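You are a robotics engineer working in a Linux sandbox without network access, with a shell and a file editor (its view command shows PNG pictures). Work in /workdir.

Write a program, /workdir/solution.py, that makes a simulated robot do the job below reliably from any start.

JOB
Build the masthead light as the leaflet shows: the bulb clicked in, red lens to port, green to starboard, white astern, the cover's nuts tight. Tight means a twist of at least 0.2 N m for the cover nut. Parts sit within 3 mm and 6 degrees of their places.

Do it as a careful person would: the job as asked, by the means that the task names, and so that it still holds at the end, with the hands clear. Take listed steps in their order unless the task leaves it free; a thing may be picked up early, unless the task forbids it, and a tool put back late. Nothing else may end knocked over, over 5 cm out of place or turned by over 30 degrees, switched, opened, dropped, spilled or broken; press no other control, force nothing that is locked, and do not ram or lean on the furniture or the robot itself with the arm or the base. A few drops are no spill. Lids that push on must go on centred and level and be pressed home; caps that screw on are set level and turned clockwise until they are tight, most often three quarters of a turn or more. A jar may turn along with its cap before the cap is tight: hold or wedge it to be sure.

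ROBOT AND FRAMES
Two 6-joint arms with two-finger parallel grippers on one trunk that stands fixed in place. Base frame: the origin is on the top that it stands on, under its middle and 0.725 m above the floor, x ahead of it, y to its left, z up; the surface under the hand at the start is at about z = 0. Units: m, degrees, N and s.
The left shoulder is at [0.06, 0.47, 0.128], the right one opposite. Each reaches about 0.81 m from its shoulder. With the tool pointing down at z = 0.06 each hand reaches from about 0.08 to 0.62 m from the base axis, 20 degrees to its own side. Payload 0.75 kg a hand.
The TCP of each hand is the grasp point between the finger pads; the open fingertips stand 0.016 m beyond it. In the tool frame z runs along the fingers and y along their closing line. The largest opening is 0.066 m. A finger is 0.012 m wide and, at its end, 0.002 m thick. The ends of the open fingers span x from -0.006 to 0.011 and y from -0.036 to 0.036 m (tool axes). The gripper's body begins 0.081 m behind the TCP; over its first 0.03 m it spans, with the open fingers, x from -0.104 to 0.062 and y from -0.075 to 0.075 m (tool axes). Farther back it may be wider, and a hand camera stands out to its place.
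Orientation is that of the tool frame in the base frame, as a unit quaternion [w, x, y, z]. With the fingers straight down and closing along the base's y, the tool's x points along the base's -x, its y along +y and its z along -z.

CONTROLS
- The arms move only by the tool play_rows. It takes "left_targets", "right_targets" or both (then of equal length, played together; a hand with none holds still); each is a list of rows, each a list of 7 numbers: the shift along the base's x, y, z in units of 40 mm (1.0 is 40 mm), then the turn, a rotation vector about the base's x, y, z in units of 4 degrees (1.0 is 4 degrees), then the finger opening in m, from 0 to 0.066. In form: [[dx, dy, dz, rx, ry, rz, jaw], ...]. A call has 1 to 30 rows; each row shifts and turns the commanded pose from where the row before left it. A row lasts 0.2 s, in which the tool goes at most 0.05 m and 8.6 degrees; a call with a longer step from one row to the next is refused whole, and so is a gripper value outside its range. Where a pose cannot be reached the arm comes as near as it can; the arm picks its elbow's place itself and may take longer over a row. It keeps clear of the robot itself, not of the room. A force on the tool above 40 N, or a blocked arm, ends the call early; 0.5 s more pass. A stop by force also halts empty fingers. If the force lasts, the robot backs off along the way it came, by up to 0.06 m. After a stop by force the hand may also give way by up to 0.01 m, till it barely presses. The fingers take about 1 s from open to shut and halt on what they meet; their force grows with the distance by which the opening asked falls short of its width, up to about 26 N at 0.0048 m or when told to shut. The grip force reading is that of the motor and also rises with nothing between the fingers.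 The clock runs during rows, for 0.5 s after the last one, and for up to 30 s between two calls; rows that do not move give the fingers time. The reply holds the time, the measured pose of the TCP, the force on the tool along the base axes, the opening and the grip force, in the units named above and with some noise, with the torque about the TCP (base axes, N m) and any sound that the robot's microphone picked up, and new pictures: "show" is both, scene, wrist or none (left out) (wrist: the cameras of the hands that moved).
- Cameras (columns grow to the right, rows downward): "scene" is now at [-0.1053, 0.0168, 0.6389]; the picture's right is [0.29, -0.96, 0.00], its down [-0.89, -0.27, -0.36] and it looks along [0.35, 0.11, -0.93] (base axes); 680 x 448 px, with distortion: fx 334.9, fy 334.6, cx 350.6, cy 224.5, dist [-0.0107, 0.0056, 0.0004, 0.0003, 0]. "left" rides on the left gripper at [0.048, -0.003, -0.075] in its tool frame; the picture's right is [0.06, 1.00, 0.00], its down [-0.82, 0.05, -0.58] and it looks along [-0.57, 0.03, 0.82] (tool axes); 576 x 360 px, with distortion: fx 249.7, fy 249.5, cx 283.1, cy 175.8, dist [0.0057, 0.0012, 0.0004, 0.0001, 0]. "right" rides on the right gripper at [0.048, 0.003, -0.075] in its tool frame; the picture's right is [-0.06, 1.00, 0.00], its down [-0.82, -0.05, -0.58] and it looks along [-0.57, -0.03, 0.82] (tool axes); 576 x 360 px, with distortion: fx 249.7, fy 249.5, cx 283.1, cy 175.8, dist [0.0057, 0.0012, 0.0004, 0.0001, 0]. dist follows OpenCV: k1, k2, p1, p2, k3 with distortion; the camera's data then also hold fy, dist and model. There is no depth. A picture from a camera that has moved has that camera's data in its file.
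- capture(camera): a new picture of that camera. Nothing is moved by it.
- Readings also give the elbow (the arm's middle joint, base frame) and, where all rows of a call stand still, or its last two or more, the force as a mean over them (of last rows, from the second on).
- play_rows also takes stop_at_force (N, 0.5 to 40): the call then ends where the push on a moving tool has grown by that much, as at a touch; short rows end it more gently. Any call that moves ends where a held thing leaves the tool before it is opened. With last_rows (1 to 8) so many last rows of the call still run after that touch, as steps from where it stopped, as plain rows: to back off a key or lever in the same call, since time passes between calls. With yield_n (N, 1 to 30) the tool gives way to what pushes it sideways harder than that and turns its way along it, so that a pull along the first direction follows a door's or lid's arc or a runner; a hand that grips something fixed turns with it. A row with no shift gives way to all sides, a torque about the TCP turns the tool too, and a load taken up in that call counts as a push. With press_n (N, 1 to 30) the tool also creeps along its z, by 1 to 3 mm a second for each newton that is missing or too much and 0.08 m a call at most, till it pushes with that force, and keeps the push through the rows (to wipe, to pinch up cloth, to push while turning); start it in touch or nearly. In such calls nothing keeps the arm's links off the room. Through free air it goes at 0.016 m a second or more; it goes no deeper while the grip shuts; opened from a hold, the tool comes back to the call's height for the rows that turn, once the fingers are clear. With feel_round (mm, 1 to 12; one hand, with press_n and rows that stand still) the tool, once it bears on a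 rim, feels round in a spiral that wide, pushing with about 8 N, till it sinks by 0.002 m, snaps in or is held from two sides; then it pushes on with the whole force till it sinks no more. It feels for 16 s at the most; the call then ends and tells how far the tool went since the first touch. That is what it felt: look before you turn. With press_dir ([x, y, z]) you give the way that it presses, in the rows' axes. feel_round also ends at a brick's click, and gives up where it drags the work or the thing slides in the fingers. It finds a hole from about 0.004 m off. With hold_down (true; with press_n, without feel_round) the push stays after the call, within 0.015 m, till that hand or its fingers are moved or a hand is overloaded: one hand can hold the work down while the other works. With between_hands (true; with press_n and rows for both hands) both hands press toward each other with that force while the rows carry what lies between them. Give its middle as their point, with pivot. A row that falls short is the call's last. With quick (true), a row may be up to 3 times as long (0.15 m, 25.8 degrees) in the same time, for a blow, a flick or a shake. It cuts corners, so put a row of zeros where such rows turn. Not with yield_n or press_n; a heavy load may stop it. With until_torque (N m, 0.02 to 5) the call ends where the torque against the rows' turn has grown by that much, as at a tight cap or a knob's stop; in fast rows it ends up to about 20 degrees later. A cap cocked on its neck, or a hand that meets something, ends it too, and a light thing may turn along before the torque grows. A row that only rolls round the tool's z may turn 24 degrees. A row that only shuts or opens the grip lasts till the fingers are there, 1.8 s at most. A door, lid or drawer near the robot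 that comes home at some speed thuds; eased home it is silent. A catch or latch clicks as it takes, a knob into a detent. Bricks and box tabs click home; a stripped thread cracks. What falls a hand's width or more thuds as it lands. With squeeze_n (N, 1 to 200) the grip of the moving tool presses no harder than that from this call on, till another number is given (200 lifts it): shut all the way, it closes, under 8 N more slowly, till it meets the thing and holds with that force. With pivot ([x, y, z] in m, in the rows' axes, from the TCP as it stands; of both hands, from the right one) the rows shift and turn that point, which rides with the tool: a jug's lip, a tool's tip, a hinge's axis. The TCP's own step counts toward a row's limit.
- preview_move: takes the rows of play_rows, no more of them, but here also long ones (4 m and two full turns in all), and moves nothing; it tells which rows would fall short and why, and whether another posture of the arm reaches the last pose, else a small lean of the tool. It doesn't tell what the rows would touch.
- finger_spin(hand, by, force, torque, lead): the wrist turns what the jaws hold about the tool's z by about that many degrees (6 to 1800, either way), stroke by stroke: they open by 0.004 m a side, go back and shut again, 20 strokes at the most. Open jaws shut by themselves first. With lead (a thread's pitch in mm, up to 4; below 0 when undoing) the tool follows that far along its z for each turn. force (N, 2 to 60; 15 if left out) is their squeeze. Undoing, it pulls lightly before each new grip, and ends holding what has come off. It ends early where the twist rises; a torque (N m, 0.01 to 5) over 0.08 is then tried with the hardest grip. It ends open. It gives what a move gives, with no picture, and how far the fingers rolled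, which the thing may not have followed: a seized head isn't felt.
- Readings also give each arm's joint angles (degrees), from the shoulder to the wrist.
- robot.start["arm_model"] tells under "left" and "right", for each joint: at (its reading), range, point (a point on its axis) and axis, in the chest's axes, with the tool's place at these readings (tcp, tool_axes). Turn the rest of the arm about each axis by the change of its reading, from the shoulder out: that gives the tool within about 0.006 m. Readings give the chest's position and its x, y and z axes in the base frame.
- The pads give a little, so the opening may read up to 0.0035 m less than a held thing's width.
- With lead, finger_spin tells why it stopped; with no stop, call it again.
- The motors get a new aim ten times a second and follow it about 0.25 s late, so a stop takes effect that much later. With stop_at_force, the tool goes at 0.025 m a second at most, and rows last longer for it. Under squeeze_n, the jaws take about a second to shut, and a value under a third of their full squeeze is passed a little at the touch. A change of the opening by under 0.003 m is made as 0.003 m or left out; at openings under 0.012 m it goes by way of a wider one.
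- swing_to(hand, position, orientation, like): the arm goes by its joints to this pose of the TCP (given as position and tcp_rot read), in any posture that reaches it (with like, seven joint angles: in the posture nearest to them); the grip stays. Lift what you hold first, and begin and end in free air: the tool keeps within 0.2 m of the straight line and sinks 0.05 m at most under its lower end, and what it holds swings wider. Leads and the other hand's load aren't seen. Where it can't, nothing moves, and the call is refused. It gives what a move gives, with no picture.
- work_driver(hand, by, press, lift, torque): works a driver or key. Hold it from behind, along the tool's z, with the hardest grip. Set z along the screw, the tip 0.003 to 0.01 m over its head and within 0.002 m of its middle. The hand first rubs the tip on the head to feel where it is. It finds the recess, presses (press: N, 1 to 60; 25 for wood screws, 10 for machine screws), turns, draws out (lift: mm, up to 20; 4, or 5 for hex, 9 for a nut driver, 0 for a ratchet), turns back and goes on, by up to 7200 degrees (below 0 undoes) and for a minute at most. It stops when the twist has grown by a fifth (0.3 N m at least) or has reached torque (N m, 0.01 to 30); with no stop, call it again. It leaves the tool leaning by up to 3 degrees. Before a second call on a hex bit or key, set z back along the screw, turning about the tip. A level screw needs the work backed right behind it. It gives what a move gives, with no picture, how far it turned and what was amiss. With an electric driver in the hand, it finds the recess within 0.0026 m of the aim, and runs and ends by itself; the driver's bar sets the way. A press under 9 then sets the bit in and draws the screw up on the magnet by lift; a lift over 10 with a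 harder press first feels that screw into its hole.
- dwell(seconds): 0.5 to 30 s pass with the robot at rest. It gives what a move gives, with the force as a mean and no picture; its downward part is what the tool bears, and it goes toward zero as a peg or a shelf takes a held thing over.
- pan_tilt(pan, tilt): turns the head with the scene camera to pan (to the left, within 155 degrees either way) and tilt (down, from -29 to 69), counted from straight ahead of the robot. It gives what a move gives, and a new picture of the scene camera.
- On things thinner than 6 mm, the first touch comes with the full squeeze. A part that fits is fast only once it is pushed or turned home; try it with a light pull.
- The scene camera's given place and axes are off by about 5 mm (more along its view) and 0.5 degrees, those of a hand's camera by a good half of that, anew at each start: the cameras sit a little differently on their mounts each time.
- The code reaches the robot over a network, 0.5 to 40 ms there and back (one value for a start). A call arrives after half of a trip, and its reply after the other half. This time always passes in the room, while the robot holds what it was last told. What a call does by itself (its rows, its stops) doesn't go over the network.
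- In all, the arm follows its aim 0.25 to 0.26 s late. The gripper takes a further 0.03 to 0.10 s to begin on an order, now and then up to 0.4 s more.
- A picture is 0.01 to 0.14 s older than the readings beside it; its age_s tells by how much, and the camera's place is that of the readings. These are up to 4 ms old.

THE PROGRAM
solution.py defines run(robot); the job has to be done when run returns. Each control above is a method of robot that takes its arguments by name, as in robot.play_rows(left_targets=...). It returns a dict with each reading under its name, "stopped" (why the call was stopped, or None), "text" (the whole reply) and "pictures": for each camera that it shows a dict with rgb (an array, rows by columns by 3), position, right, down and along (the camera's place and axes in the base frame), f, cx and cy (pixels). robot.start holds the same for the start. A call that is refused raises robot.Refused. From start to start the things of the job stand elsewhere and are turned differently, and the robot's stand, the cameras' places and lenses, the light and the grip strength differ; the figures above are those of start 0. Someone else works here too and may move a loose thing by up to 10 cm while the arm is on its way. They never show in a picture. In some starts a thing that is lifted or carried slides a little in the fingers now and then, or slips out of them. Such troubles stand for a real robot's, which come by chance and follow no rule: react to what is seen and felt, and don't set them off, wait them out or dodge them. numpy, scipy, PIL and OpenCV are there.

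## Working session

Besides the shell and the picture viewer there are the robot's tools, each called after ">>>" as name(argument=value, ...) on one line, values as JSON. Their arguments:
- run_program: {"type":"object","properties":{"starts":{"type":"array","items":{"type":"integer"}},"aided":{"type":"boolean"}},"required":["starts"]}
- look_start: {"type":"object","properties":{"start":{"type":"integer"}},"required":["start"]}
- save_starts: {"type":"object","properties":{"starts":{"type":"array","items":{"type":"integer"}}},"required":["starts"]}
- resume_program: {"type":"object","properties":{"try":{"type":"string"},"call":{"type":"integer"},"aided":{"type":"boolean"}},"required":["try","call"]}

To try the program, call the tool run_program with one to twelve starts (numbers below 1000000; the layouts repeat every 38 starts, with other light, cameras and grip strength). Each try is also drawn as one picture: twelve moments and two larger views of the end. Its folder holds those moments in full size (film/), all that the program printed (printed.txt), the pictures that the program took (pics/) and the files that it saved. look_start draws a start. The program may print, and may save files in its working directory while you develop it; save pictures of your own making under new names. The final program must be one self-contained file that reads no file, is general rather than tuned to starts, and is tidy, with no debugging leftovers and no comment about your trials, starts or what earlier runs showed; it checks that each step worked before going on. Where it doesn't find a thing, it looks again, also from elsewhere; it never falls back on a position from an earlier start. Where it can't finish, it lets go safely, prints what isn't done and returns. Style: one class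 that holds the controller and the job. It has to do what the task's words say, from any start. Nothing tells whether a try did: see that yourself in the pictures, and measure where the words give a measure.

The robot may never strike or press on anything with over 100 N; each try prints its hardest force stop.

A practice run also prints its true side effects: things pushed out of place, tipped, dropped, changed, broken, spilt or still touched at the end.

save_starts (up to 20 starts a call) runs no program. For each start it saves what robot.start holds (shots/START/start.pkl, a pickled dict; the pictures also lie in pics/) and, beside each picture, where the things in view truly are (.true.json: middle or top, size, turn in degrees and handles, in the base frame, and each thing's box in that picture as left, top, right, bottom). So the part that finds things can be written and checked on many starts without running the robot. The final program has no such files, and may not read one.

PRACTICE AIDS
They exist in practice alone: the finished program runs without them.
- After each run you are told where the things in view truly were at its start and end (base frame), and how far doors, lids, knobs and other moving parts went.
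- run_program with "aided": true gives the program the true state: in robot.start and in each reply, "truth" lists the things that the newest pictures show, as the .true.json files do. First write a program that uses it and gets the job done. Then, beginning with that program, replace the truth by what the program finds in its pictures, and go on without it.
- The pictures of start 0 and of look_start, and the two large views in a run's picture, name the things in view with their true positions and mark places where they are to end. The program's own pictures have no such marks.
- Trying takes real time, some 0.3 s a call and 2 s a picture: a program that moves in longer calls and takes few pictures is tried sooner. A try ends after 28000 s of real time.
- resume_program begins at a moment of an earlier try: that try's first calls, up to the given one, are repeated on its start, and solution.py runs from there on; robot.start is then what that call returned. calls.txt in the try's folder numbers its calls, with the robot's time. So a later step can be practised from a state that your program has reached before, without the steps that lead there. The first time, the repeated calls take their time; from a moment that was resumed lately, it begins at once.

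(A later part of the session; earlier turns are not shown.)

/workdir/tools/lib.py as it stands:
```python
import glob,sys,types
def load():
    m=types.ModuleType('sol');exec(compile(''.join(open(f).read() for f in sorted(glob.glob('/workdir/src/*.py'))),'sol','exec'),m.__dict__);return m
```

```bash
cd /workdir; cat src/a_base.py src/b_parts.py
```

```text
"""Builds the masthead light: bulb, red, green and white lens, cover, three nuts.

The scene camera finds the parts. Each arm calibrates itself on the table's
texture and measures a part with its hand camera before and after gripping it.
The arm nearer to the light builds; parts that it cannot take upright are first
moved to a free spot. Lengths are in metres and angles in radians; poses are
4 x 4 matrices.
"""
from contextlib import suppress
from itertools import combinations, product
from types import SimpleNamespace as Record

import cv2
import numpy as np
from numpy.linalg import inv, norm
from scipy import ndimage
from scipy.spatial import ConvexHull
from scipy.spatial.transform import Rotation

MM = 0.001
DEG = np.pi / 180
UP = np.array([0.0, 0.0, 1.0])


# ------------------------------------------------------------------ geometry

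def pose(turn=(0, 0, 0), place=(0, 0, 0)):
    """Pose from a rotation vector and a position."""
    matrix = np.eye(4)
    matrix[:3, :3] = cv2.Rodrigues(np.array(turn, float))[0]
    matrix[:3, 3] = place
    return matrix


def about_y(angle):
    return pose((0, angle, 0))


def about_z(angle):
    return pose((0, 0, angle))


def shift(x=0.0, y=0.0, z=0.0):
    return pose(place=(x, y, z))


def nudge(step):
    """Pose from six numbers: a shift, then a rotation vector."""
    return pose(step[3:], step[:3])


def difference(goal, start):
    """Shift and rotation vector, in the outer axes, from one pose to another."""
    turn = Rotation.from_matrix(goal[:3, :3] @ start[:3, :3].T).as_rotvec()
    return np.r_[goal[:3, 3] - start[:3, 3], turn]


def doubts(shifts, turns):
    """Expected size of a pose's error, from mm and degrees."""
    return np.r_[np.ones(3) * shifts * MM, np.ones(3) * turns * DEG]


def apply(matrix, points):
    return points @ matrix[:3, :3].T + matrix[:3, 3]


def tilt(matrix):
    """Angle between a pose's z axis and the vertical."""
    return np.arccos(np.clip(matrix[..., 2, 2], -1, 1))


def ramp(values, zero, one):
    return np.clip((values - zero) / (one - zero), 0, 1)


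def around(count):
    return np.arange(count) * 2 * np.pi / count


def arc(radius, angles):
    return radius * np.c_[np.cos(angles), np.sin(angles)]


def circle(radius, centre=(0, 0)):
    return arc(radius, around(24 + int(radius))) + centre


def rectangle(x0, x1, y0, y1):
    return np.array([(x0, y0), (x1, y0), (x1, y1), (x0, y1)])


def rim(outline, height):
    """Corners of a level outline that is given anticlockwise and in mm."""
    return np.array([(x, y, height) for x, y in outline]) * MM


def prism(outline, low, high):
    return np.array([rim(outline, low), rim(outline, high)])


# --------------------------------------------------------------------- parts
# Each kind of part has its origin under its middle, z up as it is fitted.
#   solids   convex pieces of its body
#   cues     colours in which solids stand out from what is around them
#   rims     level edges and, with walls, upright ones, which are fitted to close pictures
#   rests    poses in which it can lie on the table, upright first
#   grasps   poses of the tool on it; with the final ones it can be fitted
#   width    what the fingers read on it; opening: how wide they come and go
#   entry    height over its seat from which it must go straight down
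#   inside   height over its seat under which it has surely found the way in

PAD_X = 0.0022


def grasps(yaws, leans, tips, place=np.eye(4), pad=0.0):
    """Tool poses with the pads over a place and the fingertips at a height in mm."""
    return [place @ about_z(yaw) @ shift(z=(tips + 7 * abs(np.cos(lean)) + 6 * abs(np.sin(lean))) * MM)
            @ about_y(np.pi - lean) @ shift(-pad, 0, -0.009)
            for yaw in yaws for lean in np.array(leans) * DEG]


def part_kind(axis=0.0, berth=0.0, tint=np.eye(3), **fields):
    kind = Record(axis=axis, berth=berth, tint=tint, **fields)
    kind.grasps = np.array(kind.grasps)
    kind.final = (kind.grasps[:, 2, 2] < -0.999) & (norm(kind.grasps[:, :2, 3], axis=1) < 0.005)
    return kind


def lens(colour, half_angle, tint):
    angles = np.linspace(-half_angle, half_angle, 13) * DEG
    outer, inner = (arc(radius, angles) - (RING, 0) for radius in (RING + 1.6, RING - 1.6))
    wall, brim = ([prism([outer[i], outer[i + 2], inner[i + 2], inner[i]], low, 50) for i in range(0, 12, 2)]
                  for low in (0, 42))
    whole = prism(np.r_[outer, inner[::-1]], 0, 49.5)
    places = [shift(-RING * MM) @ about_z(angle * DEG) @ shift(RING * MM) for angle in (0, -28, 28)]
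    return part_kind(
        name=colour + " lens", radius=0.04, round=False, width=0.0035, opening=0.028, entry=0.011, inside=0.004,
        berth=0.005, axis=-RING * MM, tint=[tint], solids=wall, rims=whole, walls=[whole] * 4, rests=[np.eye(4)],
        cues=[("grey", wall), ("white", brim)] if colour == "white" else [(colour, wall)],
        grasps=sum((grasps(around(2) + 90 * DEG, range(-40, 41, 10), 28, place, PAD_X) for place in places), []))


RING = 42.5
STUD_TOP = 0.116
POSTS = arc(RING, np.array([0, -112.5, 112.5]) * DEG)
PLATE = prism(rectangle(-85, 85, -85, 85), 0, 5)
DISH = prism(circle(57), 37.5, 58)
LIGHT = Record(
    name="light", radius=0.085, round=False, axis=0.0, tint=np.eye(3), rests=[np.eye(4)],
    solids=[PLATE, DISH] + [prism(circle(4, post), 58, 116) for post in POSTS],
    rims=[rim(rectangle(-84.5, 84.5, -84.5, 84.5), 4.8), rim(circle(12.3), 62)], walls=[],
    cues=[("dark", [DISH]), ("plain", [PLATE]), ("red", [prism(rectangle(-18, 42, 63, 81), 5, 5)]),
          ("green", [prism(rectangle(-18, 42, -81, -63), 5, 5)])])

BULB_BODY = prism(circle(10.7), 17, 43)
BULB_FOOT = prism(circle(7.5), 0, 17)
BULB = part_kind(
    name="bulb", radius=0.016, round=True, width=0.0195, opening=0.038, entry=0.015, inside=0.008,
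    solids=[BULB_BODY, BULB_FOOT], rims=[BULB_BODY[0], rim(circle(9.6), 44)], walls=[BULB_BODY],
    rests=[np.eye(4), shift(-0.028, 0, 0.0103) @ about_y(90 * DEG)],
    cues=[("white", [BULB_BODY]), ("plain", [BULB_BODY, BULB_FOOT]), ("yellow", [BULB_BODY])],
    grasps=grasps(around(18), range(-90, 91, 15), 24))

COVER_DISC = prism(circle(56.6), 0, 6)
ARROW = prism([(15, -8.5), (32, 0), (15, 8.5)], 6.1, 6.1)
COVER = part_kind(
    name="cover", radius=0.057, round=False, width=0.023, opening=0.046, entry=0.0185, inside=0.004,
    solids=[COVER_DISC, prism(circle(12), 6, 19)], rests=[np.eye(4)],
    rims=[*COVER_DISC, ARROW[1]] + [rim(circle(3.9, post), 6) for post in POSTS], walls=[],
    cues=[("plain", [COVER_DISC]), ("dark", [COVER_DISC]), ("bright", [ARROW])],
    grasps=grasps(around(18), range(-40, 41, 10), 8.5))
COVER.final &= COVER.grasps[:, 0, 0] > 0.7  # the hand camera must see the arrow

NUT_HEAD = prism(circle(12), 13.5, 22.5)
NUT_NECK = prism(circle(6.5), 0, 13.5)
NUT_HOLE = prism(circle(3.4), 23, 23)
NUT = part_kind(
    name="nut", radius=0.014, round=True, width=0.0235, opening=0.038, entry=0.0125, inside=0.0085,
    solids=[NUT_HEAD, NUT_NECK], rims=[NUT_HEAD[0], rim(circle(11.7), 23.6), NUT_HOLE[1]], walls=[NUT_HEAD], rests=[np.eye(4)],
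    cues=[("plain", [prism(circle(12), 20, 23)]), ("dark", [NUT_HOLE])],
    grasps=grasps(around(18), range(-40, 41, 10), 7))

RED = lens("red", 49.3, (1, -1, 0))
GREEN = lens("green", 49.3, (-1, 1.3, -0.3))
WHITE = lens("white", 60.7, (0.6, 0.2, 0))

# The leaflet's steps: each part with its seat on the light, whose x points to the bow.
STEPS = ([(BULB, shift(z=0.05))]
         + [(kind, about_z(bearing * DEG) @ shift(RING * MM, 0, 0.05))
            for kind, bearing in ((RED, 56.25), (GREEN, -56.25), (WHITE, 180))]
         + [(COVER, shift(z=0.101))]
         + [(NUT, shift(*post * MM, 0.107)) for post in POSTS])
```

```bash
cd /workdir; sed -n 295,352p src/f_job.py; cat src/c_vision.py
```

```text
                          doubts((3, 3, 0), (0, 0, 5 if guess.rest else 0))), guess)
                for guess in guesses + [Record(**{**vars(part), "score": 0.3})]]
        where, support, seen = max(fits, key=lambda entry: entry[1] + 0.2 * entry[2].score)
        seen.pose, seen.spot = where, (where @ inv(part.kind.rests[seen.rest]))[:2, 3]
        say('inspect', part.kind.name, 'score %.2f support %.2f rest' % (seen.score, support), seen.rest, P(seen.pose), truth(seen))  #DBG
        if support < (0.4 if seen.score > 0.35 else 0.55):
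            self.loose = [other for other in self.loose if other is not part]
            self.phantoms.append(part)
            raise RuntimeError(f"the {part.kind.name} is not where it was seen")
        moved = difference(seen.pose, part.pose)
        vars(part).update(vars(seen))
        return norm(moved[:3]) < 0.008 and norm(moved[3:]) < 15 * DEG

    # Carrying

    def surroundings(self, part):
        """The obstacles for a hand that carries a part, and free spots to set it on."""
        others = [other for other in self.loose if other is not part]
        heights = with_parts(self.fixtures, [self.light] + self.fitted + others)
        room = distance_to((heights > 0) | (self.hidden & (from_point(*part.spot) > 2 * part.kind.radius)))
        free = (room > part.kind.radius + 0.012) & (GRID[..., 0] > 0.08)
        crowding = 3 * np.maximum(part.kind.radius + 0.035 - room, 0)
        side = np.sign(self.arms[0].shoulder[1, 3])
        return widened(heights), [GRID[free][np.argmin((from_point(x, side * y) + crowding)[free]), :2]
                                  for x, y in ((0.14, 0.02), (0.16, -0.06), (0.18, 0.2), (0.36, 0.32)) if free.any()]

    def plan(self, part, seat, direct):
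        surroundings = self.surroundings(part)
        for _ in range(40):
            leg = plan_leg(self.arms, part, seat, direct, *surroundings)
            if np.isinf(leg.cost) or self.can_reach(leg.arm, part.pose @ leg.grasp):
                break
            leg.arm.barred.append(part.pose @ leg.grasp)
        return leg

    def pick(self, parts, seat, direct=True):
        """Takes up the handiest of some parts for the next leg of its way; returns that leg."""
        leg = min((self.plan(part, seat, direct) for part in parts), key=lambda leg: leg.cost - 12 * leg.part.score)
        part = leg.part
        if leg.cost > 3 * STEP_COST:
            self.inspect(self.hover(part.spot, CRUISE), part)
            leg = self.plan(part, seat, direct)
        for _ in range(4):
            say('leg', part.kind.name, leg.arm.side, 'cost %.2f' % leg.cost, 'grasp', P(part.pose @ leg.grasp), 'stop', P(leg.stop))  #DBG
            if np.isinf(leg.cost):
                self.phantoms.append(part)
                break
            arm = leg.arm
            self.call_up(arm)
            arm.jaw = part.kind.opening
            self.travel(arm, self.above(arm, part.pose @ leg.grasp, LOOK))
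            if self.inspect(arm, part):
                self.settle(arm, shift(z=0.027) @ part.pose @ leg.grasp, 3)
                if self.inspect(arm, part):
                    self.grip(arm, part, leg.grasp)
                    return leg
            leg = self.plan(part, seat, direct)
        raise RuntimeError(f"the {part.kind.name} cannot be gripped where it is")

# -------------------------------------------------------------------- vision
# A plan is a picture redrawn on a grid in the table's plane.

CELL = 0.002
CORNER = np.array([-0.06, -0.56])
GRID = np.dstack(np.meshgrid(CORNER[0] + CELL * np.arange(400),
                             CORNER[1] + CELL * np.arange(610), 0.0))
FINGER = np.r_[prism(rectangle(-2.5, 9.5, -0.3, 3.5), 17, 17)[0], prism(rectangle(-30, 26, 3, 36), -60, -60)[0]]


def project(picture, points):
    local = apply(inv(picture.pose), points)
    x, y = (local[..., i] / np.maximum(local[..., 2], 1e-3) for i in (0, 1))
    k1, k2, p1, p2 = picture.distortion[:4]
    square = np.minimum(x * x + y * y, 4)
    gain = 1 + k1 * square + k2 * square ** 2 + 2 * p1 * y + 2 * p2 * x
    bent = np.stack([x * gain + p2 * square, y * gain + p1 * square], -1)
    return bent * picture.focal + picture.centre


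def sample(image, pixels):
    return cv2.remap(image, pixels.astype(np.float32), None, cv2.INTER_LINEAR,
                     borderMode=cv2.BORDER_REPLICATE)


def behind(corners, eye, points):
    """Which points a convex solid hides from an eye; those on its near side aren't hidden."""
    faces = np.unique(ConvexHull(corners.reshape(-1, 3)).equations.round(6), axis=0)
    start, end = (place @ faces[:, :3].T + faces[:, 3] + 0.3 * MM for place in (eye, points))
    share = start / np.where(start == end, 1e-9, start - end)
    enters = np.where(start >= end, share, 0).max(1)
    return enters < np.where(start < end, share, 1).min(1, initial=1)


def in_sight(picture, points):
    """Which points lie inside the picture and not behind a finger."""
    pixels = project(picture, points)
    seen = np.all((pixels > 3) & (pixels < np.array(picture.image.shape[1::-1]) - 4), -1)
    for side in (-1, 1) if picture.arm else ():
        seen[seen] = ~behind((FINGER + (0, picture.width / 2, 0)) * (1, side, 1), picture.arm.camera[:3, 3],
                             apply(picture.arm.camera @ inv(picture.pose), points[seen]))
    return seen


def to_cells(points):
    return (points[..., :2] - CORNER) / CELL


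def cast(picture, points):
    """Where the camera sees points against the table."""
    eye = picture.pose[:3, 3]
    return eye + (points - eye) * eye[2] / np.maximum(eye[2] - points[..., 2:], 0.01)


def draw(solids, size=GRID.shape[:2]):
    """Mask of convex solids whose corners are given in cells."""
    mask = np.zeros(size, np.uint8)
    for corners in solids:
        cv2.fillConvexPoly(mask, cv2.convexHull(np.round(corners.reshape(-1, 2) * 16).astype(np.int32)), 1, shift=4)
    return mask


def silhouette(picture, part):
    return draw([to_cells(cast(picture, apply(part.pose, solid))) for solid in part.kind.solids]) > 0


def distance_to(mask):
    return cv2.distanceTransform((~mask).view(np.uint8), cv2.DIST_L2, 5) * CELL


def thick_parts(mask, radius):
    """What is left of a mask where a disc fits into it."""
    return distance_to(distance_to(~mask) > radius) <= radius


def disc(radius):
    return cv2.getStructuringElement(cv2.MORPH_ELLIPSE, (2 * round(radius / CELL) + 1,) * 2)


def blur(image, sigma):
    return cv2.GaussianBlur(image.astype(np.float32), (0, 0), sigma)


def make_plan(picture):
    """Colour maps of a picture, relative to the table's own colour."""
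    seen = in_sight(picture, GRID)
    red, green, blue = cv2.split(sample(np.log(blur(picture.image, 0.5)), project(picture, GRID)))
    level = (red + green + blue) / 3
    table = seen & (blue - red >= np.percentile((blue - red)[seen], 60))
    warm, lime = (tone - np.median(tone[table]) for tone in (red - blue, green - (red + blue) / 2))
    level -= np.median(level[table])
    foreign = ramp(warm + 0.2 * np.maximum(level - blur(level, 10) - 0.1, 0), 0.10, 0.21)
    plain = foreign * ramp(warm, 0.75, 0.6)
    maps = {"warm": warm, "plain": plain, "grey": plain * ramp(warm, 0.4, 0.3),
            "bright": level / 0.8, "dark": -level / 0.3,
            "white": plain * ramp(level, 0.05, 0.35), "yellow": 4 * plain * ramp(warm, 0.30, 0.50) * (lime > 0),
            "red": ramp(red - green, 0.25, 0.55), "green": ramp(lime, 0.10, 0.30) * (green > red)}
    return Record(picture=picture, seen=seen, maps=maps, covered=blur(foreign + maps["green"], 1) > 0.7)


def match(plan, kind, rest, near, reach):
    """Best score and pose of a part, turned as given, within reach of a point."""
    where = shift(*near) @ rest
    steps = round(reach / CELL)
    score = 1.0
    for colour, solids in kind.cues:
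        rims = [to_cells(cast(plan.picture, apply(where, solid))) for solid in solids]
        low = np.floor(np.hstack(rims).min((0, 1))) - 4
        size = (np.ceil(np.hstack(rims).max((0, 1))) - low + 5).astype(int)
        fine = draw([(rim - low) * 3 + 1 for rim in rims], size[::-1] * 3).astype(np.float32)
        inside = cv2.resize(fine, size, interpolation=cv2.INTER_AREA)
        outside = cv2.dilate(inside, disc(0.006)) - inside
        window = [cv2.getRectSubPix(image, size + 2 * steps, low + (size - 1) / 2)
                  for image in (plan.maps[colour], plan.seen.view(np.uint8))]
        values, seen = window[0], window[1].astype(np.float32)
        means, shares = [], []
        for mask in (inside, outside):
            shares.append(cv2.matchTemplate(seen, mask / mask.sum(), cv2.TM_CCORR))
            means.append(cv2.matchTemplate(values * seen, mask / mask.sum(), cv2.TM_CCORR)
                         / np.maximum(shares[-1], 1e-3))
        score *= np.tanh(1.5 * np.maximum(means[0] - means[1], 0.03)) * ramp(np.minimum(*shares), 0.15, 0.7)
    row, column = np.unravel_index(score.argmax(), score.shape)
    return (score.max() ** (1 / len(kind.cues)),
            shift((column - steps) * CELL, (row - steps) * CELL) @ where)


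def sightings(plan, kind, near, reach):
    """The best sighting of a part near a point in each of its resting poses, best first."""
    found = []
    for index, rest in enumerate(kind.rests):
        symmetric = kind.round and abs(rest[2, 2]) > 0.99
        spot, span, yaws = near, reach, around(1 if symmetric else 18)
        for spread in (10, 6, 2):
            tries = [(*match(plan, kind, about_z(yaw) @ rest, spot, span), yaw) for yaw in yaws]
            score, where, yaw = max(tries, key=lambda entry: entry[0])
            spot, span = (where @ inv(rest))[:2, 3], 0.01
            yaws = [yaw] if symmetric else yaw + np.arange(-2, 3) * spread * DEG
            if score < 0.25:
                break
        found.append(Record(kind=kind, rest=index, pose=where, spot=spot, score=score - 0.03 * bool(index)))
    return sorted(found, key=lambda part: -part.score)


def detect(plan, kind, least):
    """Sightings of a kind of part anywhere in a plan, best first."""
    colour = plan.maps[kind.cues[0][0]] * plan.seen
    sigma = 0.45 * kind.radius / CELL
    blobs = blur(colour, sigma) - blur(colour, 2 * sigma)
    peaks = (blobs == ndimage.maximum_filter(blobs, round(1.5 * kind.radius / CELL))) & (blobs > max(0.02, 0.15 * blobs.max()))
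    seeds = GRID[peaks][np.argsort(-blobs[peaks])][:40]
    found = []
    for part in sorted((sightings(plan, kind, seed[:2], 0.02 + kind.radius / 2)[0] for seed in seeds),
                       key=lambda part: -part.score):
        if part.score > least and all(norm(part.spot - other.spot) > 0.02 for other in found):
            found.append(part)
    return found


def edge_points(edges):
    """Points every 2 mm along edges, each paired with its edge's direction."""
    along = edges[:, 1] - edges[:, 0]
    counts = np.ceil(norm(along, axis=1) / (2 * MM)).astype(int)
    shares = np.concatenate([(np.arange(count) + 0.5) / count for count in counts])
    along = np.repeat(along, counts, 0)
    return np.stack([np.repeat(edges[:, 0], counts, 0) + shares[:, None] * along,
                     along / norm(along, axis=1, keepdims=True)], 1)


def outline(kind, eye):
    """The edge points of a part that an eye sees, all in the part's own frame."""
    edges = [np.stack([corners, np.roll(corners, -1, 0)], 1) for corners in kind.rims]
    for low, high in kind.walls:
        facing = np.sum(np.cross(np.roll(low, -1, 0) - low, UP) * (eye - low), 1) > 0
        edges.append(np.stack([low, high], 1)[facing != np.roll(facing, 1)])
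    points = edge_points(np.vstack(edges))
    for solid in kind.solids:
        points = points[~behind(solid, eye, points[:, 0])]
    return points


def edge_gaps(picture, edges, tint, where, pivot, span):
    """For edge points: pixels to the nearest edge in the picture, its strength, the
    point's weight, and how the pixels change when the pose is nudged about a pivot."""
    edges = edges[in_sight(picture, apply(where, edges[:, 0]))]
    if not len(edges):
        return np.zeros(0), np.zeros(0), np.zeros(0), np.zeros((0, 6))
    points = apply(where, edges[:, 0])
    pixels = project(picture, points)
    tangents = project(picture, apply(where, edges[:, 0] + MM * edges[:, 1])) - pixels
    lengths = norm(tangents, axis=1)
    tangents /= lengths[:, None] + 1e-12
    normals = tangents[:, ::-1] * (1, -1)
    slopes = np.array([np.sum((project(picture, apply(pivot @ nudge(step) @ inv(pivot), points)) - pixels) * normals, 1)
                       for step in 1e-5 * np.eye(6)]).T / 1e-5
    steps = np.arange(-round(4 * span) - 4, round(4 * span) + 5) / 2
    across = pixels[:, None] + steps[:, None] * normals[:, None]
    profile = sum(sample(picture.image, across + side * tangents[:, None]) for side in (-1, 0, 1)) / 3
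    steepness = 2 * norm(ndimage.gaussian_filter1d(profile @ np.transpose(tint), 1.2, axis=1, order=1), axis=2)
    before, middle, after = steepness[:, :-2], steepness[:, 1:-1], steepness[:, 2:]
    contrast = middle / profile[:, 1:-1].mean(2)
    merit = (middle >= np.maximum(before, after)) * np.tanh(contrast / 0.3) * np.exp(-0.5 * (steps[1:-1] / span) ** 2)
    best = np.arange(len(points)), merit.argmax(1)
    fraction = (before - after)[best] / np.minimum((before - 2 * middle + after)[best], -1e-6) / 4
    return steps[1:-1][best[1]] + fraction, ramp(contrast[best], 0.02, 0.08), np.minimum(lengths, 1), slopes


def fit(pictures, edges_from, tint, where, pivot, motions, span, start=None):
    """Nudges a pose about a pivot till its edges lie on those in the pictures.

    edges_from gives the edge points that an eye sees, motions the likely nudges, span
    the likely gaps in pixels, start how much of each motion to begin with. Returns the
    pose, the share of the edges that were found, and how much of each motion it took.
    """
    amounts = np.zeros(len(motions)) if start is None else start
    for reach in np.r_[np.geomspace(span, 1.2, 6), 1.2]:
        now = pivot @ nudge(amounts @ motions) @ inv(pivot) @ where
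        found = [edge_gaps(picture, edges_from(apply(inv(now), picture.pose[:3, 3])), tint, now, pivot, reach)
                 for picture in pictures]
        gaps, strength, lengths, slopes = (np.concatenate(column) for column in zip(*found))
        slopes = slopes @ motions.T
        for _ in range(4):
            weighted = slopes.T * lengths * strength / (1 + (gaps / (0.6 * reach)) ** 2) ** 2 / (0.6 * reach) ** 2
            step = np.linalg.solve(weighted @ slopes + np.eye(len(motions)), weighted @ gaps - amounts)
            amounts, gaps = amounts + step, gaps - slopes @ step
    support = np.sum(lengths * strength * ramp(abs(gaps), 1.4, 0.6)) / max(lengths.sum(), 20)
    return pivot @ nudge(amounts @ motions) @ inv(pivot) @ where, support, amounts


def measure(pictures, kind, where, pivot, doubt, span=4):
    """Fits a part from several first guesses; returns the best pose and its support.

    doubt is the likely error in the pivot's axes; the part may also have turned about its axis.
    """
    axis = inv(pivot) @ where @ shift(kind.axis)
    spin = np.r_[np.cross(axis[:3, 3], axis[:3, 2]), axis[:3, 2]] * 4 * DEG * (doubt[0] > 0 and not kind.round)
    motions = np.array([motion for motion in (*np.diag(doubt), spin) if motion.any()])
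    large = np.any(abs(motions) > doubts(1, 1.5), 1)
    starts = [None] + [size * step for step in np.eye(len(motions))[large] for size in (-2.6, -1.3, 1.3, 2.6)]
    fits = [fit(pictures, lambda eye: outline(kind, eye), kind.tint, where, pivot, motions, span, start)
            for start in starts]
    best = max(fits, key=lambda result: result[1] - 0.012 * norm(result[2]))[:2]
    if 'D' in globals(): show(pictures, kind, where, best, pivot, doubt, span)  #DBG
    return best
```

```bash
cd /workdir; cat src/d_arm.py src/e_plan.py; cat dev/dbg.py; cat tools/build.sh tools/exp.py tools/ed.py
```

```text
# ----------------------------------------------------------------------- arm

UPPER_ARM = np.array([0.0595, 0.0, 0.3])
FOREARM = 0.3
HAND = 0.1997
REACH = 0.598  # of the wrist from the shoulder, the elbow still a little bent
FULL_REACH = 0.604
JOINT_LOW = np.array([-170, -100, 5, -80, 12, -165]) * DEG
JOINT_HIGH = np.array([170, 67, 170, 80, 120, 165]) * DEG
SAG = np.array([0, 0, 0.4, 0, 0.1, 0]) * DEG
SAG_RANGE = np.array([0.35, 0.9, 0.9, 0.35, 0.6, 0.4]) * DEG
PLAY = np.array([0.12, 0.1, 0.25, 0.12, 0.2, 0.15]) * DEG
ROW_UNITS = doubts(40, 4)
TOLERANCE = doubts((0.3, 0.3, 1.2), (0.5, 0.5, 0.4))


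def make_arm(side):
    sign = -1 if side == "left" else 1
    return Record(side=side, signs=np.array([sign, 1, 1, sign, 1, sign]),
                  shoulder=shift(0.06, -sign * 0.47, 0.128), offsets=np.zeros(6), foot=np.eye(4),
                  sag=SAG, calibrated=False, jaw=0.066, load=None, barred=[])


def forward(arm, joints):
    """Tool pose as the robot reckons it from its joint angles."""
    q = joints * arm.signs
    return (arm.shoulder @ about_z(q[0]) @ about_y(q[1]) @ pose((0, q[2], 0), UPPER_ARM)
            @ pose(q[3] * UP, FOREARM * UP) @ about_y(q[4]) @ pose(q[5] * UP, HAND * UP))


def backward(arm, tools):
    """Inverse of forward for one or many poses; out of reach, the arm is stretched."""
    x, y, z = (tools[..., :3, 3] - HAND * tools[..., :3, 2] - arm.shoulder[:3, 3]).T
    upper, crank = norm(UPPER_ARM), np.arctan2(UPPER_ARM[0], UPPER_ARM[2])
    bend = np.arccos(np.clip((x * x + y * y + z * z - upper ** 2 - FOREARM ** 2) / (2 * upper * FOREARM), -1, 1))
    waist = np.arctan2(y, x)
    lift = np.arctan2(np.hypot(x, y), z) - np.arctan2(FOREARM * np.sin(bend), upper + FOREARM * np.cos(bend))
    rest = Rotation.from_euler("ZY", np.stack([waist, lift + bend], -1)).inv().as_matrix() @ tools[..., :3, :3]
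    return arm.signs * np.stack([waist, lift - crank, bend + crank, np.arctan2(rest[..., 1, 2], rest[..., 0, 2]),
                                 tilt(rest), np.arctan2(rest[..., 2, 1], -rest[..., 2, 0])], -1)


def true_pose(arm, joints):
    return arm.foot @ forward(arm, joints + arm.offsets)


def joints_for(arm, tool):
    return backward(arm, inv(arm.foot) @ tool) - arm.offsets


def stretch(arm, tools):
    """Distance from the shoulder to the wrist."""
    return norm(tools[..., :3, 3] - HAND * tools[..., :3, 2] - (arm.foot @ arm.shoulder)[:3, 3], axis=-1)


def bearing_of(arm, place):
    return np.arctan2(place[1] - arm.shoulder[1, 3], place[0] - arm.shoulder[0, 3])


def pointing_down(arm, place, roll=0.0, lean=0.0):
    """Tool pose at a place, pointing outward by lean and rolled about its own axis."""
    return shift(*place) @ about_z(bearing_of(arm, place)) @ about_y(np.pi - lean) @ about_z(roll)


def within_reach(arm, tool, reach=REACH):
    """The tool's pose, pointed outward as far as it takes to get there."""
    lean = Rotation.from_rotvec(0.5 * DEG * -about_z(bearing_of(arm, tool[:3, 3]))[:3, 1]).as_matrix()
    tool = tool.copy()
    for _ in range(140):
        if stretch(arm, tool) < reach and joints_for(arm, tool)[4] < JOINT_HIGH[4]:
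            break
        tool[:3, :3] = lean @ tool[:3, :3]
    return tool


def aim(arm, joints, way=np.zeros(6), push=0.0):
    """The pose to command so that joints moving a given way come to rest at these angles.

    push is a downward force in N.
    """
    lever = norm(forward(arm, joints)[:2, 3] - arm.shoulder[:2, 3])
    aimed = joints - arm.sag + way * PLAY
    aimed[1] += lever * ((1.2 * way[1] - 2.0) * DEG + push / 265)
    aimed[2] += (lever - apply(about_y(joints[1]), UPPER_ARM)[0]) * push / 227
    return forward(arm, aimed)


def correction(arm, goal):
    """A step toward a goal close by. Joints move in jerks, so it uses as few as will do."""
    tip = arm.load.held if arm.load else shift(z=0.01)
    now = true_pose(arm, arm.joints) @ tip
    miss = difference(goal @ tip, now) / TOLERANCE
    slopes = np.array([difference(true_pose(arm, arm.joints + step) @ tip, now) / TOLERANCE
                       for step in 1e-4 * np.eye(6)]).T / 1e-4
    jerk = np.sum(slopes ** 2, 0)
    options = []
    for used in np.array(list(product((0, 1), repeat=6))):
        active = slopes * used
        step = np.linalg.solve(active.T @ active + np.diag(0.003 * jerk), active.T @ miss)
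        options.append((np.sum((miss - slopes @ step) ** 2) + jerk @ (used * (0.07 * DEG) ** 2 + 0.003 * step ** 2), step))
    return min(options, key=lambda option: option[0])[1], abs(miss).max()


# --------------------------------------------------------------- calibration

# Errors of the joints, of the camera's mount and of the arm's foot.
ARM_DOUBT = np.r_[np.array([1, 1, 1, 2, 4, 4]) * DEG, doubts(0.3, 0.3), doubts((15, 15, 4), (0.4, 0.4, 0))]
FINGER_EDGES = np.array([[(8.8, 3.4, 14), (15.8, 17.55, -20)], [(-1.87, 0.2, 14), (-19.5, 5.1, -35)],
                         [(7, 0.05, 15.95), (-2, 0.05, 15.95)]]) * MM


def camera_on_hand(arm, pictures):
    """The camera's pose on the tool, from the fingers' outline in its pictures."""
    average = Record(**vars(pictures[0]))
    average.image = np.mean([picture.image for picture in pictures], 0)
    average.pose, average.arm = np.eye(4), None
    finger = FINGER_EDGES + (0, average.width / 2, 0)
    return inv(fit([average], lambda eye: edge_points(np.r_[finger, finger * (1, -1, 1)]), np.eye(3),
                   inv(arm.told_camera), np.eye(4), np.diag(doubts(3, 0.3)), 16)[0])


def table_texture(picture, light):
    """The mottling of the bare table in a picture's plan; zero elsewhere."""
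    plan = make_plan(picture)
    bare = distance_to(~plan.seen | plan.covered | silhouette(picture, light)) > 0.006
    near, wide = (blur(plan.maps["warm"] * bare, sigma) / (blur(bare, sigma) + 1e-6) for sigma in (0.8, 4))
    return np.clip(near - wide, -0.04, 0.04) * bare


def pair_up(first, second, half, reach):
    """Places of the same patches of table in two textures; sizes in cells."""
    size = 2 * half + 1
    shared = cv2.blur(((first != 0) & (second != 0)).astype(np.float32), (size, size)) > 0.75
    pairs = []
    for y, x in (np.argwhere(shared[::half, ::half]) * half).tolist():
        score = cv2.matchTemplate(cv2.getRectSubPix(second, (size + 2 * reach,) * 2, (x, y)),
                                  cv2.getRectSubPix(first, (size, size), (x, y)), cv2.TM_CCORR_NORMED)
        _, best, _, (i, j) = cv2.minMaxLoc(score)
        if best > 0.6 and 0 < min(i, j) and max(i, j) < 2 * reach:
            before, after = np.array([[score[j, i + side], score[j + side, i]] for side in (-1, 1)])
            peak = (i, j) + 0.5 * (before - after) / (before + after - 2 * best - 1e-9)
            pairs.append([GRID[y, x], GRID[y, x] + np.r_[peak - reach, 0] * CELL])
    return np.reshape(pairs, (-1, 2, 3))


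def adjust(arm, views, pairs, scene_pose, scene_doubt):
    """Fits an arm's errors and the views' poses so that paired places coincide.

    The last view is the scene's. Returns how many pairs agree in each view.
    """
    index = np.repeat(list(pairs), [len(places) for places in pairs.values()], axis=0)
    start = np.array([view.pose for view in views])[index]
    rays = np.einsum("npji,npj->npi", start[..., :3, :3], np.vstack(list(pairs.values())) - start[..., :3, 3])

    def poses(errors):
        arm.offsets = errors[:6]
        arm.foot = arm.shoulder @ nudge(errors[12:18]) @ inv(arm.shoulder)
        camera = nudge(errors[6:12]) @ arm.camera
        cameras = [true_pose(arm, view.joints) @ camera for view in views[:-1]] + [scene_pose]
        return np.array([view @ nudge(own) for view, own in zip(cameras, errors[18:].reshape(-1, 6))])

    def gaps(errors):
        cameras = poses(errors)[index]
        sight = np.einsum("npij,npj->npi", cameras[..., :3, :3], rays)
        places = cameras[..., :2, 3] - sight[..., :2] * cameras[..., 2:3, 3] / sight[..., 2:]
        return (places[:, 0] - places[:, 1]) / (0.002 * norm(cameras[..., 2:3, 3], axis=1))

    doubt = np.r_[ARM_DOUBT, np.tile(doubts(0.15, 0.03), len(views) - 1), scene_doubt]
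    scaled, unit = np.zeros(len(doubt)), np.eye(len(doubt))
    for tolerance in (30, 10, 3, 1.5, 1.5):
        gap = gaps(scaled * doubt)
        weight = 1 / np.sqrt(1 + (norm(gap, axis=1, keepdims=True) / tolerance) ** 2)
        slopes = np.array([((gaps((scaled + 1e-3 * step) * doubt) - gap) * weight).ravel() / 1e-3 for step in unit])
        scaled -= np.linalg.solve(slopes @ slopes.T + unit, slopes @ (gap * weight).ravel() + scaled)
    errors = scaled * doubt
    agree = norm(gaps(errors), axis=1) < 2
    for view, fitted in zip(views, poses(errors)):
        view.pose = fitted
    arm.camera = nudge(errors[6:12]) @ arm.camera
    arm.dbg = (errors, np.sqrt(np.diag(inv(slopes @ slopes.T + unit))) * doubt, np.median(norm(gap, axis=1)))  #DBG
    return np.bincount(index[agree].ravel(), minlength=len(views))


def calibrate(arm, pictures, scene, scene_doubt, light):
    """Finds an arm's errors from pictures of the table; tells whether it could."""
    views, scene_pose = pictures + [scene], scene.pose
    camera = camera_on_hand(arm, pictures)
    for half, reach in ((16, 28), (10, 3)):
        arm.camera = camera
        textures = [table_texture(view, light) for view in views]
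        pairs = {(i, j): pair_up(textures[i], textures[j], half, reach)
                 for i, j in combinations(range(len(views)), 2)}
        counts = adjust(arm, views, pairs, scene_pose, scene_doubt)
        say("cal", arm.side, counts, "median %.2f" % arm.dbg[2], "\n   ", arm.dbg[0][:18] / np.r_[[DEG] * 6, UNIT, UNIT], "\n   ", arm.dbg[1][:18] / np.r_[[DEG] * 6, UNIT, UNIT])  #DBG
    return np.median(counts) > 40 and counts[-1] > 20


# ------------------------------------------------------------------ planning

MARGINS = np.array([0.002, 0.006, 0.012, 0.022])
MARGIN_COSTS = np.array([np.inf, 3.0, 0.7, 0.2])
STEP_COST = 2.0


def from_point(x, y):
    return np.hypot(GRID[..., 0] - x, GRID[..., 1] - y)


def robot_heights(arms):
    """Height map of the camera's post and the arms' feet."""
    post = np.hypot(np.maximum(GRID[..., 0], 0), GRID[..., 1])
    heights = np.maximum(0.06 * (post < 0.056), 0.6 * (post < 0.03))
    for arm in arms:
        distance = from_point(*arm.shoulder[:2, 3])
        heights = np.maximum.reduce([heights, 0.025 * (distance < 0.115), 0.17 * (distance < 0.07)])
    return heights


def furniture_heights(plan, light):
    """Height map of the leaflet, which leans back, and of pots and cups."""
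    unknown = plan.seen & plan.covered
    backdrop = thick_parts(unknown & (GRID[..., 0] > light.pose[0, 3]), 0.05)
    backdrop = ndimage.grey_closing(backdrop, (80, 1))
    slope = np.minimum(2.0 * CELL * np.cumsum(backdrop, 1), 0.275)
    thick = thick_parts(unknown & ~backdrop & (plan.maps["warm"] < 0.7), 0.016)
    labels, count = ndimage.label(thick)
    warmth = ndimage.mean(plan.maps["warm"], labels, np.arange(count + 1))
    radius = ndimage.maximum(distance_to(~thick), labels, np.arange(count + 1))
    return np.maximum(slope, 0.085 * (thick & ((warmth > 0.3) | (radius > 0.03))[labels]))


def block_heights(plan):
    """Height map of wooden blocks."""
    return 0.015 * (distance_to(thick_parts(plan.seen & (plan.maps["warm"] > 0.65), 0.006)) < 0.003)


def with_parts(heights, parts):
    for part in parts:
        for solid in part.kind.solids:
            corners = apply(part.pose, solid)
            heights = np.maximum(heights, draw([to_cells(corners)]) * corners[..., 2].max())
    return heights


def widened(heights):
    """The height map grown by each of the margins; the table itself isn't raised."""
    grown = np.dstack([cv2.dilate(heights.astype(np.float32), disc(margin)) for margin in MARGINS])
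    return np.where(grown > 0, grown + MARGINS / 2, 0.001)


def hand_points(opening):
    """Points on the fingers, their rail, the camera, the bracket and the wrist."""
    points = []
    for z in np.linspace(0.016, -0.064, 11):
        taper = min(0.47 * (0.016 - z), 0.03)
        half, thick = 0.006 + taper, 0.003 + taper
        points += [(PAD_X + x, side * (opening / 2 + y), z)
                   for x in np.linspace(-half, half, 4) for y in (0, thick) for side in (-1, 1)]
    for x0, x1, half, z in ((-22, 22, 75, -68), (22, 62, 12, -68), (-100, -60, 25, -92),
                            (-118, -60, 25, -115), (-35, 35, 35, -150), (-35, 35, 35, -220)):
        points += [(x * MM, y * MM, z * MM) for x in np.linspace(x0, x1, 3)
                   for y in np.linspace(-half, half, 2 + half // 8)]
    return np.array(points)


def grasp_costs(arm, kind, tools, obstacles):
    """How awkward it is to grasp a part with each of some tool poses; infinite if impossible."""
    joints, length = joints_for(arm, tools), stretch(arm, tools)
    wrists = tools[:, :2, 3] - HAND * tools[:, :2, 2]
    from_post = norm(np.linspace(arm.shoulder[:2, 3], wrists, 12), axis=2).min(0)
    possible = (np.all((joints > JOINT_LOW) & (joints < JOINT_HIGH), 1) & (length < REACH) & (from_post > 0.075)
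                & (abs(tools[:, 2, 1]) < 0.1) & (tools[:, 2, 2] < -0.4))
    points = hand_points(kind.opening) @ tools[possible, :3, :3].swapaxes(1, 2) + tools[possible, None, :3, 3]
    cells = np.clip(np.round(to_cells(points)).astype(int), 0, np.array(GRID.shape[1::-1]) - 1)
    touches = np.any(obstacles[cells[..., 1], cells[..., 0]] > points[..., 2:], 1)
    costs = np.full(len(tools), np.inf)
    costs[possible] = np.where(touches, MARGIN_COSTS, 0).sum(1)
    for barred in arm.barred:
        costs += 4 * ((norm(tools[:, :2, 3] - barred[:2, 3], axis=1) < 0.01)
                      & (norm(tools[:, :3, :3] - barred[:3, :3], axis=(1, 2)) < 0.2))
    return (costs + 0.8 * (np.pi - tilt(tools)) + 0.04 * abs(joints[:, 5]) + 0.3 * abs(joints[:, 3])
            + 1.5 * ramp(length, 0.57, REACH) ** 2)


def plan_leg(arms, part, seat, direct, obstacles, spots):
    """The first leg of the cheapest way that takes a part to its seat by the first arm.

    Returns the cost, the arm, the grasp and the pose on the table that the leg
    ends in, which is None if it ends in the seat; only a direct way may do so.
    """
    kind = part.kind
    roll = abs(joints_for(arms[0], seat @ kind.grasps)[:, 5])
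    seating = np.full((len(arms), 1, len(roll)), np.inf)
    seating[0] = np.where(kind.final & (roll < JOINT_HIGH[5] - 8 * DEG), 0.04 * roll * (not kind.round), np.inf)

    def costs_at(poses):
        return (np.array([[grasp_costs(arm, kind, where @ kind.grasps, obstacles) for where in poses] for arm in arms])
                + 10 * norm(kind.grasps[:, :2, 3], axis=1))

    first = costs_at([part.pose])
    stops, onward = [], seating
    if spots and (not direct or np.min(first + seating) > STEP_COST):
        stops = [shift(*spot) @ about_z(yaw) @ rest for spot in spots for rest in kind.rests for yaw in around(12)]
        costs = costs_at(stops)
        for _ in range(3):
            remaining = np.min(costs + onward.min(1, keepdims=True), (0, 2), keepdims=True) + STEP_COST
            onward = np.hstack([seating, costs + remaining])
    total = first + onward
    total[:, 0] += 0 if direct else np.inf
    arm, stop, grasp = np.unravel_index(total.argmin(), total.shape)
    return Record(cost=total.min(), part=part, arm=arms[arm], grasp=kind.grasps[grasp], stop=([None] + stops)[stop])


# ---- development only
import pickle, time, traceback
np.set_printoptions(precision=2, suppress=True, linewidth=250)
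UNIT = np.repeat([MM, DEG], 3)
D = Record(calls=0, reply={}, lines=[], fits=[], log=[], job=None, clock=0, truth=[], pictures={})
def slim(p): return {k: (Record(camera=v.camera, side=v.side) if k == 'arm' and v else v) for k, v in vars(p).items() if k != 'image'}
def P(T):
    if T is None: return None
    return '(%.1f %.1f %.1f y%.1f t%.1f)' % (*T[:3, 3] / MM, np.arctan2(T[1, 0], T[0, 0]) / DEG, tilt(T) / DEG)
def say(*a):
    D.lines.append('%4d %5.0f ' % (D.calls, D.clock) + ' '.join(str(x) for x in a))
    with open('trace.txt', 'a') as f: f.write(D.lines[-1] + '\n')
def truth(part):
    c = [t for t in D.truth if t['name'].endswith(part.kind.name)]
    if not c: return 'T none'
    t = min(c, key=lambda t: norm(np.array(t['centre']) - part.pose[:3, 3]))
    return 'T %s y%s t%s foot %s' % ([round(v * 1e3) for v in t['centre']], t['yaw'], t['tilt'], t['foot_top_z'][0])
def show(pictures, kind, where, result, pivot, doubt, span):
    D.fits.append(dict(call=D.calls, kind=kind.name, where=where, result=result, pivot=pivot, doubt=doubt, span=span, truth=D.truth,
                       pictures=[slim(p) for p in pictures]))
MAX_MISHAPS = 4
def mishaps(m):
    say('MISHAP', m, [(t['name'], t['centre'], t['yaw'], t['tilt']) for t in D.truth if t['tilt'] > 8 and 'leaf' not in t['name']]); D.bad = getattr(D, 'bad', 0) + 1
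    if D.bad >= MAX_MISHAPS: raise KeyError('enough')
class Spy:
    def __init__(self, robot): self.r = robot; self.start = robot.start; self.Refused = robot.Refused
    def __getattr__(self, name):
        def call(**kw):
            r = getattr(self.r, name)(**kw); D.calls += 1; D.clock = r.get('clock', D.clock); D.truth = r.get('truth', [])
            D.log.append((name, kw, {k: ({c: {a: b for a, b in p.items() if a != 'rgb'} for c, p in v.items()} if k == 'pictures' else v) for k, v in r.items()}))
            if r.get('heard'): say('HEARD', r['heard'])
            if r.get('stopped') and 'until_torque' not in kw: say('STOPPED', r['stopped'][:150])
            return r
        return call
def run(robot):
    job = MastheadLight(Spy(robot))
    try: job.run()
    except Exception as e: say(traceback.format_exc()[-1500:] if "enough" not in str(e) else "enough"); print(repr(e)[:100])
    finally:
        say('cpu', time.process_time())
        pickle.dump(dict(start=robot.start, log=D.log, fits=D.fits, pics={k: slim(p) for k, p in D.pictures.items()}, light=job.light and job.light.pose, head=job.head,
                         arms=[{k: v for k, v in vars(a).items() if k != 'load'} for a in job.arms]), open('dbg.pkl', 'wb'))
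#!/bin/bash
cd /workdir
if [ "$1" = final ]; then cat src/*.py | grep -v '#DBG' > solution.py; else cat src/*.py dev/dbg.py > solution.py; fi
python -m py_compile solution.py && wc -l solution.py
"""exp.py RUN script.py : solution.py = sources + state of RUN + script (defines exp(job))"""
import sys,pickle,base64,glob
d=pickle.load(open(f'/workdir/runs/{sys.argv[1]}/dbg.pkl','rb'))
st=base64.b64encode(pickle.dumps({k:d[k] for k in('light','head','arms')})).decode()
src=''.join(open(f).read() for f in sorted(glob.glob('/workdir/src/*.py'))+['/workdir/dev/dbg.py'])
src+=f'''
import base64
STATE=pickle.loads(base64.b64decode("{st}"))
def run(robot):
    job=MastheadLight.__new__(MastheadLight);job.robot=Spy(robot)
    job.arms=[Record(load=None,**a) for a in STATE['arms']];job.head=STATE['head']
    job.light=Record(kind=LIGHT,pose=STATE['light'],spot=STATE['light'][:2,3]);job.loose,job.fitted,job.phantoms=[],[],[];job.fixtures=job.hidden=None
    job.note(job.robot.dwell(seconds=.5))
    for a in job.arms:a.command=forward(a,a.joints);a.sag=SAG;a.jaw=0 if job.reply[a.side+'_grip_force']>5 else a.width
    try: exp(job)
    except Exception as e: say(traceback.format_exc()[-1500:]); print(repr(e)[:100])
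    pickle.dump(dict(start=robot.start, log=D.log, fits=D.fits, pics={{k: slim(p) for k, p in D.pictures.items()}}, light=job.light and job.light.pose, head=job.head,
                         arms=[{{k: v for k, v in vars(a).items() if k != 'load'}} for a in job.arms]), open('dbg.pkl', 'wb'))
'''+open(sys.argv[2]).read()
open('/workdir/solution.py','w').write(src);compile(src,'s','exec')
def sub(f,a,b):
    f='/workdir/'+(f if '/' in f else {'a':'src/a_base.py','b':'src/b_parts.py','c':'src/c_vision.py','d':'src/d_arm.py','e':'src/e_plan.py','f':'src/f_job.py'}[f])
    s=open(f).read(); assert s.count(a)==1,(a,s.count(a)); open(f,'w').write(s.replace(a,b))
```

```bash
cd /workdir; for s in 1 7 10 17 28 34 36 37; do echo == $s; grep -E "pull|MISHAP|down after" runs/027_start$s/trace.txt | cut -c1-170; done; cat tools/rep.py tools/pics.py tools/rv.py
```

```text
== 1
 392   562   pull 2.8873223124026848 0.11411287265154432 [-7.2, 8.4, -21.1]
 403   578   pull 0.8863621065282601 0.11250184673114308 [-7.9, 9.6, -20.9]
 460   671   down after 5 -117.01944579581378
 478   694 MISHAP the nut is not where it was seen []
 521   746   pull 2.444104623796295 0.11530159891584127 [-5.4, 5.2, -20.5]
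 575   837   down after 5 -130.32412916365186
 610   887   pull 2.485027310551391 0.11388484562816813 [0.2, 0.1, -20.1]
 667   976   down after 5 -127.33490260316373
== 7
 293   419 MISHAP stopped in row 4 (left hand): the held thing left the tool; the commanded pose is now the measured one []
 386   543   pull 3.750555746982381 0.11311715183114768 [-2.3, 4.0, -17.4]
 392   551 MISHAP something is in the left hand's way []
 393   553 MISHAP stopped in row 4 (left hand): the held thing left the tool; the commanded pose is now the measured one []
 492   689 MISHAP something is in the left hand's way []
== 10
 441   624   pull 0.2160967300037786 0.1112962655385729 [-7.8, 10.5, -22.8]
 505   736   down after 5 -94.8020956625265
 586   838   pull 0.22225662119818024 0.1117729861786459 [-7.4, 10.9, -22.5]
 643   935   down after 5 -91.86808909810902
 718  1034   pull 2.4113155184254107 0.11347183675459496 [-0.9, 0.1, -21.2]
 777  1138   down after 5 -97.03425293363176
== 17
 500   686   pull 0.1971587808481945 0.1114607546103968 [-8.0, 11.8, -20.3]
 565   793   down after 5 -58.91773446989051
 609   847   pull 0.20395400366499117 0.11215712208354547 [-7.0, 12.0, -21.5]
 675   950   down after 5 -66.82671355754279
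 752  1049   pull 2.094420681179182 0.11384134816860059 [2.1, -3.4, -16.3]
 811  1147   down after 5 -63.86341785054955
== 28
 381   546   pull 0.2131732878378756 0.11159686801572068 [-8.3, 10.5, -19.0]
 446   655   down after 6 103.54616073091108
 519   747   pull 1.9142485340772342 0.11338290995191816 [-6.9, 9.4, -22.2]
 584   859   down after 6 95.35756490500953
 663   961   pull 2.5061002634184923 0.11356669841826221 [-1.3, 1.6, -24.2]
 679   981   pull 1.397597424421415 0.11108013747662396 [-1.2, 1.9, -25.0]
 744  1091   down after 6 102.14825929967945
== 34
 447   638 MISHAP stopped in row 6 (right hand): the held thing left the tool; the commanded pose is now the measured one [('cover nut', [0.44, -0.042, 0.012], -175.0, 90
 533   744   pull 0.09734699405739011 0.11095082064638523 [-7.6, 11.5, -15.7]
 587   835   down after 5 -107.86436765079911
 672   942   pull 0.17905891634217852 0.11200254833739479 [-7.4, 13.9, -16.9]
 727  1034   down after 5 -105.87180925173625
 748  1063 MISHAP the nut is not in the fingers [('cover nut', [0.441, -0.04, 0.012], -177.0, 90)]
 771  1092 MISHAP the nut is not in the fingers [('cover nut', [0.444, -0.038, 0.012], -180.0, 90)]
 793  1121 MISHAP stopped in row 6 (right hand): the held thing left the tool; the commanded pose is now the measured one [('cover nut', [0.433, -0.004, 0.012], 27.0, 90)
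== 36
 522   753   pull 0.2031385539680297 0.11290253237313144 [-3.7, 2.6, -7.4]
 586   858   down after 5 -96.64714984433512
 669   964   pull 0.09475242458081845 0.1111608680455991 [-6.1, 8.3, -15.2]
 731  1070   down after 5 -87.42496778639801
 808  1173   pull 7.789368752407016 0.11557204801212029 [2.3, -2.2, -5.7]
 811  1178 MISHAP the nut has slid in the fingers []
 857  1245   pull 0.8998010106252841 0.11322303438115675 [-0.9, 0.2, -21.4]
 908  1337   down after 5 -121.59372831594384
== 37
 528   716 MISHAP the nut is not where it was seen []
 605   812   pull 0.19746595473721373 0.10979954230392398 [-1.6, 2.3, -22.3]
 662   911   down after 5 -104.98029209493207
 713   974   pull 6.113041591104623 0.119197726001784 [-7.0, 10.5, -18.2]
 734   996 MISHAP stopped in row 2 (left hand): the held thing left the tool; the commanded pose is now the measured one []
 806  1086 MISHAP something is in the left hand's way []
 848  1146 MISHAP something is in the left hand's way []
import pickle,sys
d=pickle.load(open(f'/workdir/runs/{sys.argv[1]}/dbg.pkl','rb'))
for i in range(int(sys.argv[2])-1,int(sys.argv[3])):
    n,kw,r=d['log'][i];s='right' if 'right_targets' in kw or kw.get('hand')=='right' else 'left'
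    if n!='capture':print(i+1,n[:5],s[0],r.get(s+'_position'),r.get(s+'_ft_force'),r.get(s+'_ft_torque'),r.get(s+'_grip_width'),r['text'].split('head pan')[1].split('\n',1)[1:])
"""pics.py RUN:call ... -> sheet of raw pictures"""
from rv import *
R={};ims=[]
for a in sys.argv[1:]:
    if ':' in a:n,c=a.split(':')
    else:c=a
    r=R.setdefault(n,Run(n));c=min(r.files,key=lambda k:abs(k-int(c)));im=cv2.resize(r.rgb(c),(576,360));cv2.putText(im,f'{n} {c}',(5,15),0,.5,(255,0,255),1);ims.append(im)
sheet(ims,3)
"""run viewer: python tools/rv.py RUN [first last] -> view/m.png with the edge fits"""
import sys,json,pickle,time,glob,os;sys.path.insert(0,'/workdir/tools')
import lib;S=lib.load();globals().update({k:v for k,v in S.__dict__.items() if k[0]!='_'})
np.set_printoptions(precision=2,suppress=True,linewidth=200)
UNIT=np.repeat([MM,DEG],3)
class Run:
    def __init__(s,name):
        s.dir=sorted(glob.glob(f'/workdir/runs/*{name}'))[-1]
        s.__dict__.update(pickle.load(open(s.dir+'/dbg.pkl','rb')))
        files=[f for f in sorted(glob.glob(s.dir+'/pics/*.png'),key=lambda f:int(os.path.basename(f).split('_')[0])) if not os.path.basename(f).startswith('000')]
        calls=[(i+1,c) for i,e in enumerate(s.log) for c in e[2].get('pictures',{})]
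        s.files={i:f for (i,c),f in zip(calls[::-1],files[::-1])}
    def rgb(s,call): return cv2.imread(s.files[call])[...,::-1].copy()
    def picture(s,d):
        p=Record(**d);p.rgb=s.rgb(d['call']);p.image=p.rgb.astype(np.float32)+12;return p
KINDS={k.name:k for k in (LIGHT,BULB,RED,GREEN,WHITE,COVER,NUT)}
def overlay(p,kind,poses,size=330,label='',gamma=0.6):
    pts=project(p,apply(poses[-1],np.vstack([s.reshape(-1,3) for s in kind.solids])))
    c=(pts.min(0)+pts.max(0))/2;w=min(max(np.ptp(pts,axis=0).max()*1.4,50),400);k=size/w
    M=np.array([[k,0,size/2-k*c[0]],[0,k,size/2-k*c[1]]])
    im=cv2.warpAffine((255*(p.rgb/255)**gamma).astype(np.uint8),M,(size,size),flags=cv2.INTER_CUBIC)
    for T,col in zip(poses[::-1],[(255,0,255),(0,255,255)]):
        for q in [apply(T,outline(kind,apply(inv(T),p.pose[:3,3]))[:,0])]:
            for u,ok in zip(project(p,q)*k+M[:,2],in_sight(p,q)):
                if ok: cv2.circle(im,tuple(int(v) for v in np.round(u*16)),14 if col[0] else 6,col,-1,cv2.LINE_AA,4)
    cv2.putText(im,label,(3,13),0,.42,(0,0,0),3);cv2.putText(im,label,(3,13),0,.42,(255,255,0),1)
    return im
def sheet(ims,cols=4,out='/workdir/view/m.png'):
    ims=ims+[np.zeros_like(ims[0])]*(-len(ims)%cols)
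    cv2.imwrite(out,np.vstack([np.hstack(ims[i:i+cols]) for i in range(0,len(ims),cols)])[...,::-1])
if __name__=='__main__':
    r=Run(sys.argv[1]);a,b=(int(v) for v in (sys.argv[2:4] or (0,9999)))
    ims=[overlay(r.picture(f['pictures'][-1]),KINDS[f['kind']],[f['where'],f['result'][0]],label='%d %s %.2f'%(f['call'],f['kind'],f['result'][1])) for f in r.fits if a<=f['call']<=b and (len(sys.argv)<5 or sys.argv[4] in f['kind'])]
    sheet(ims[:16])
```

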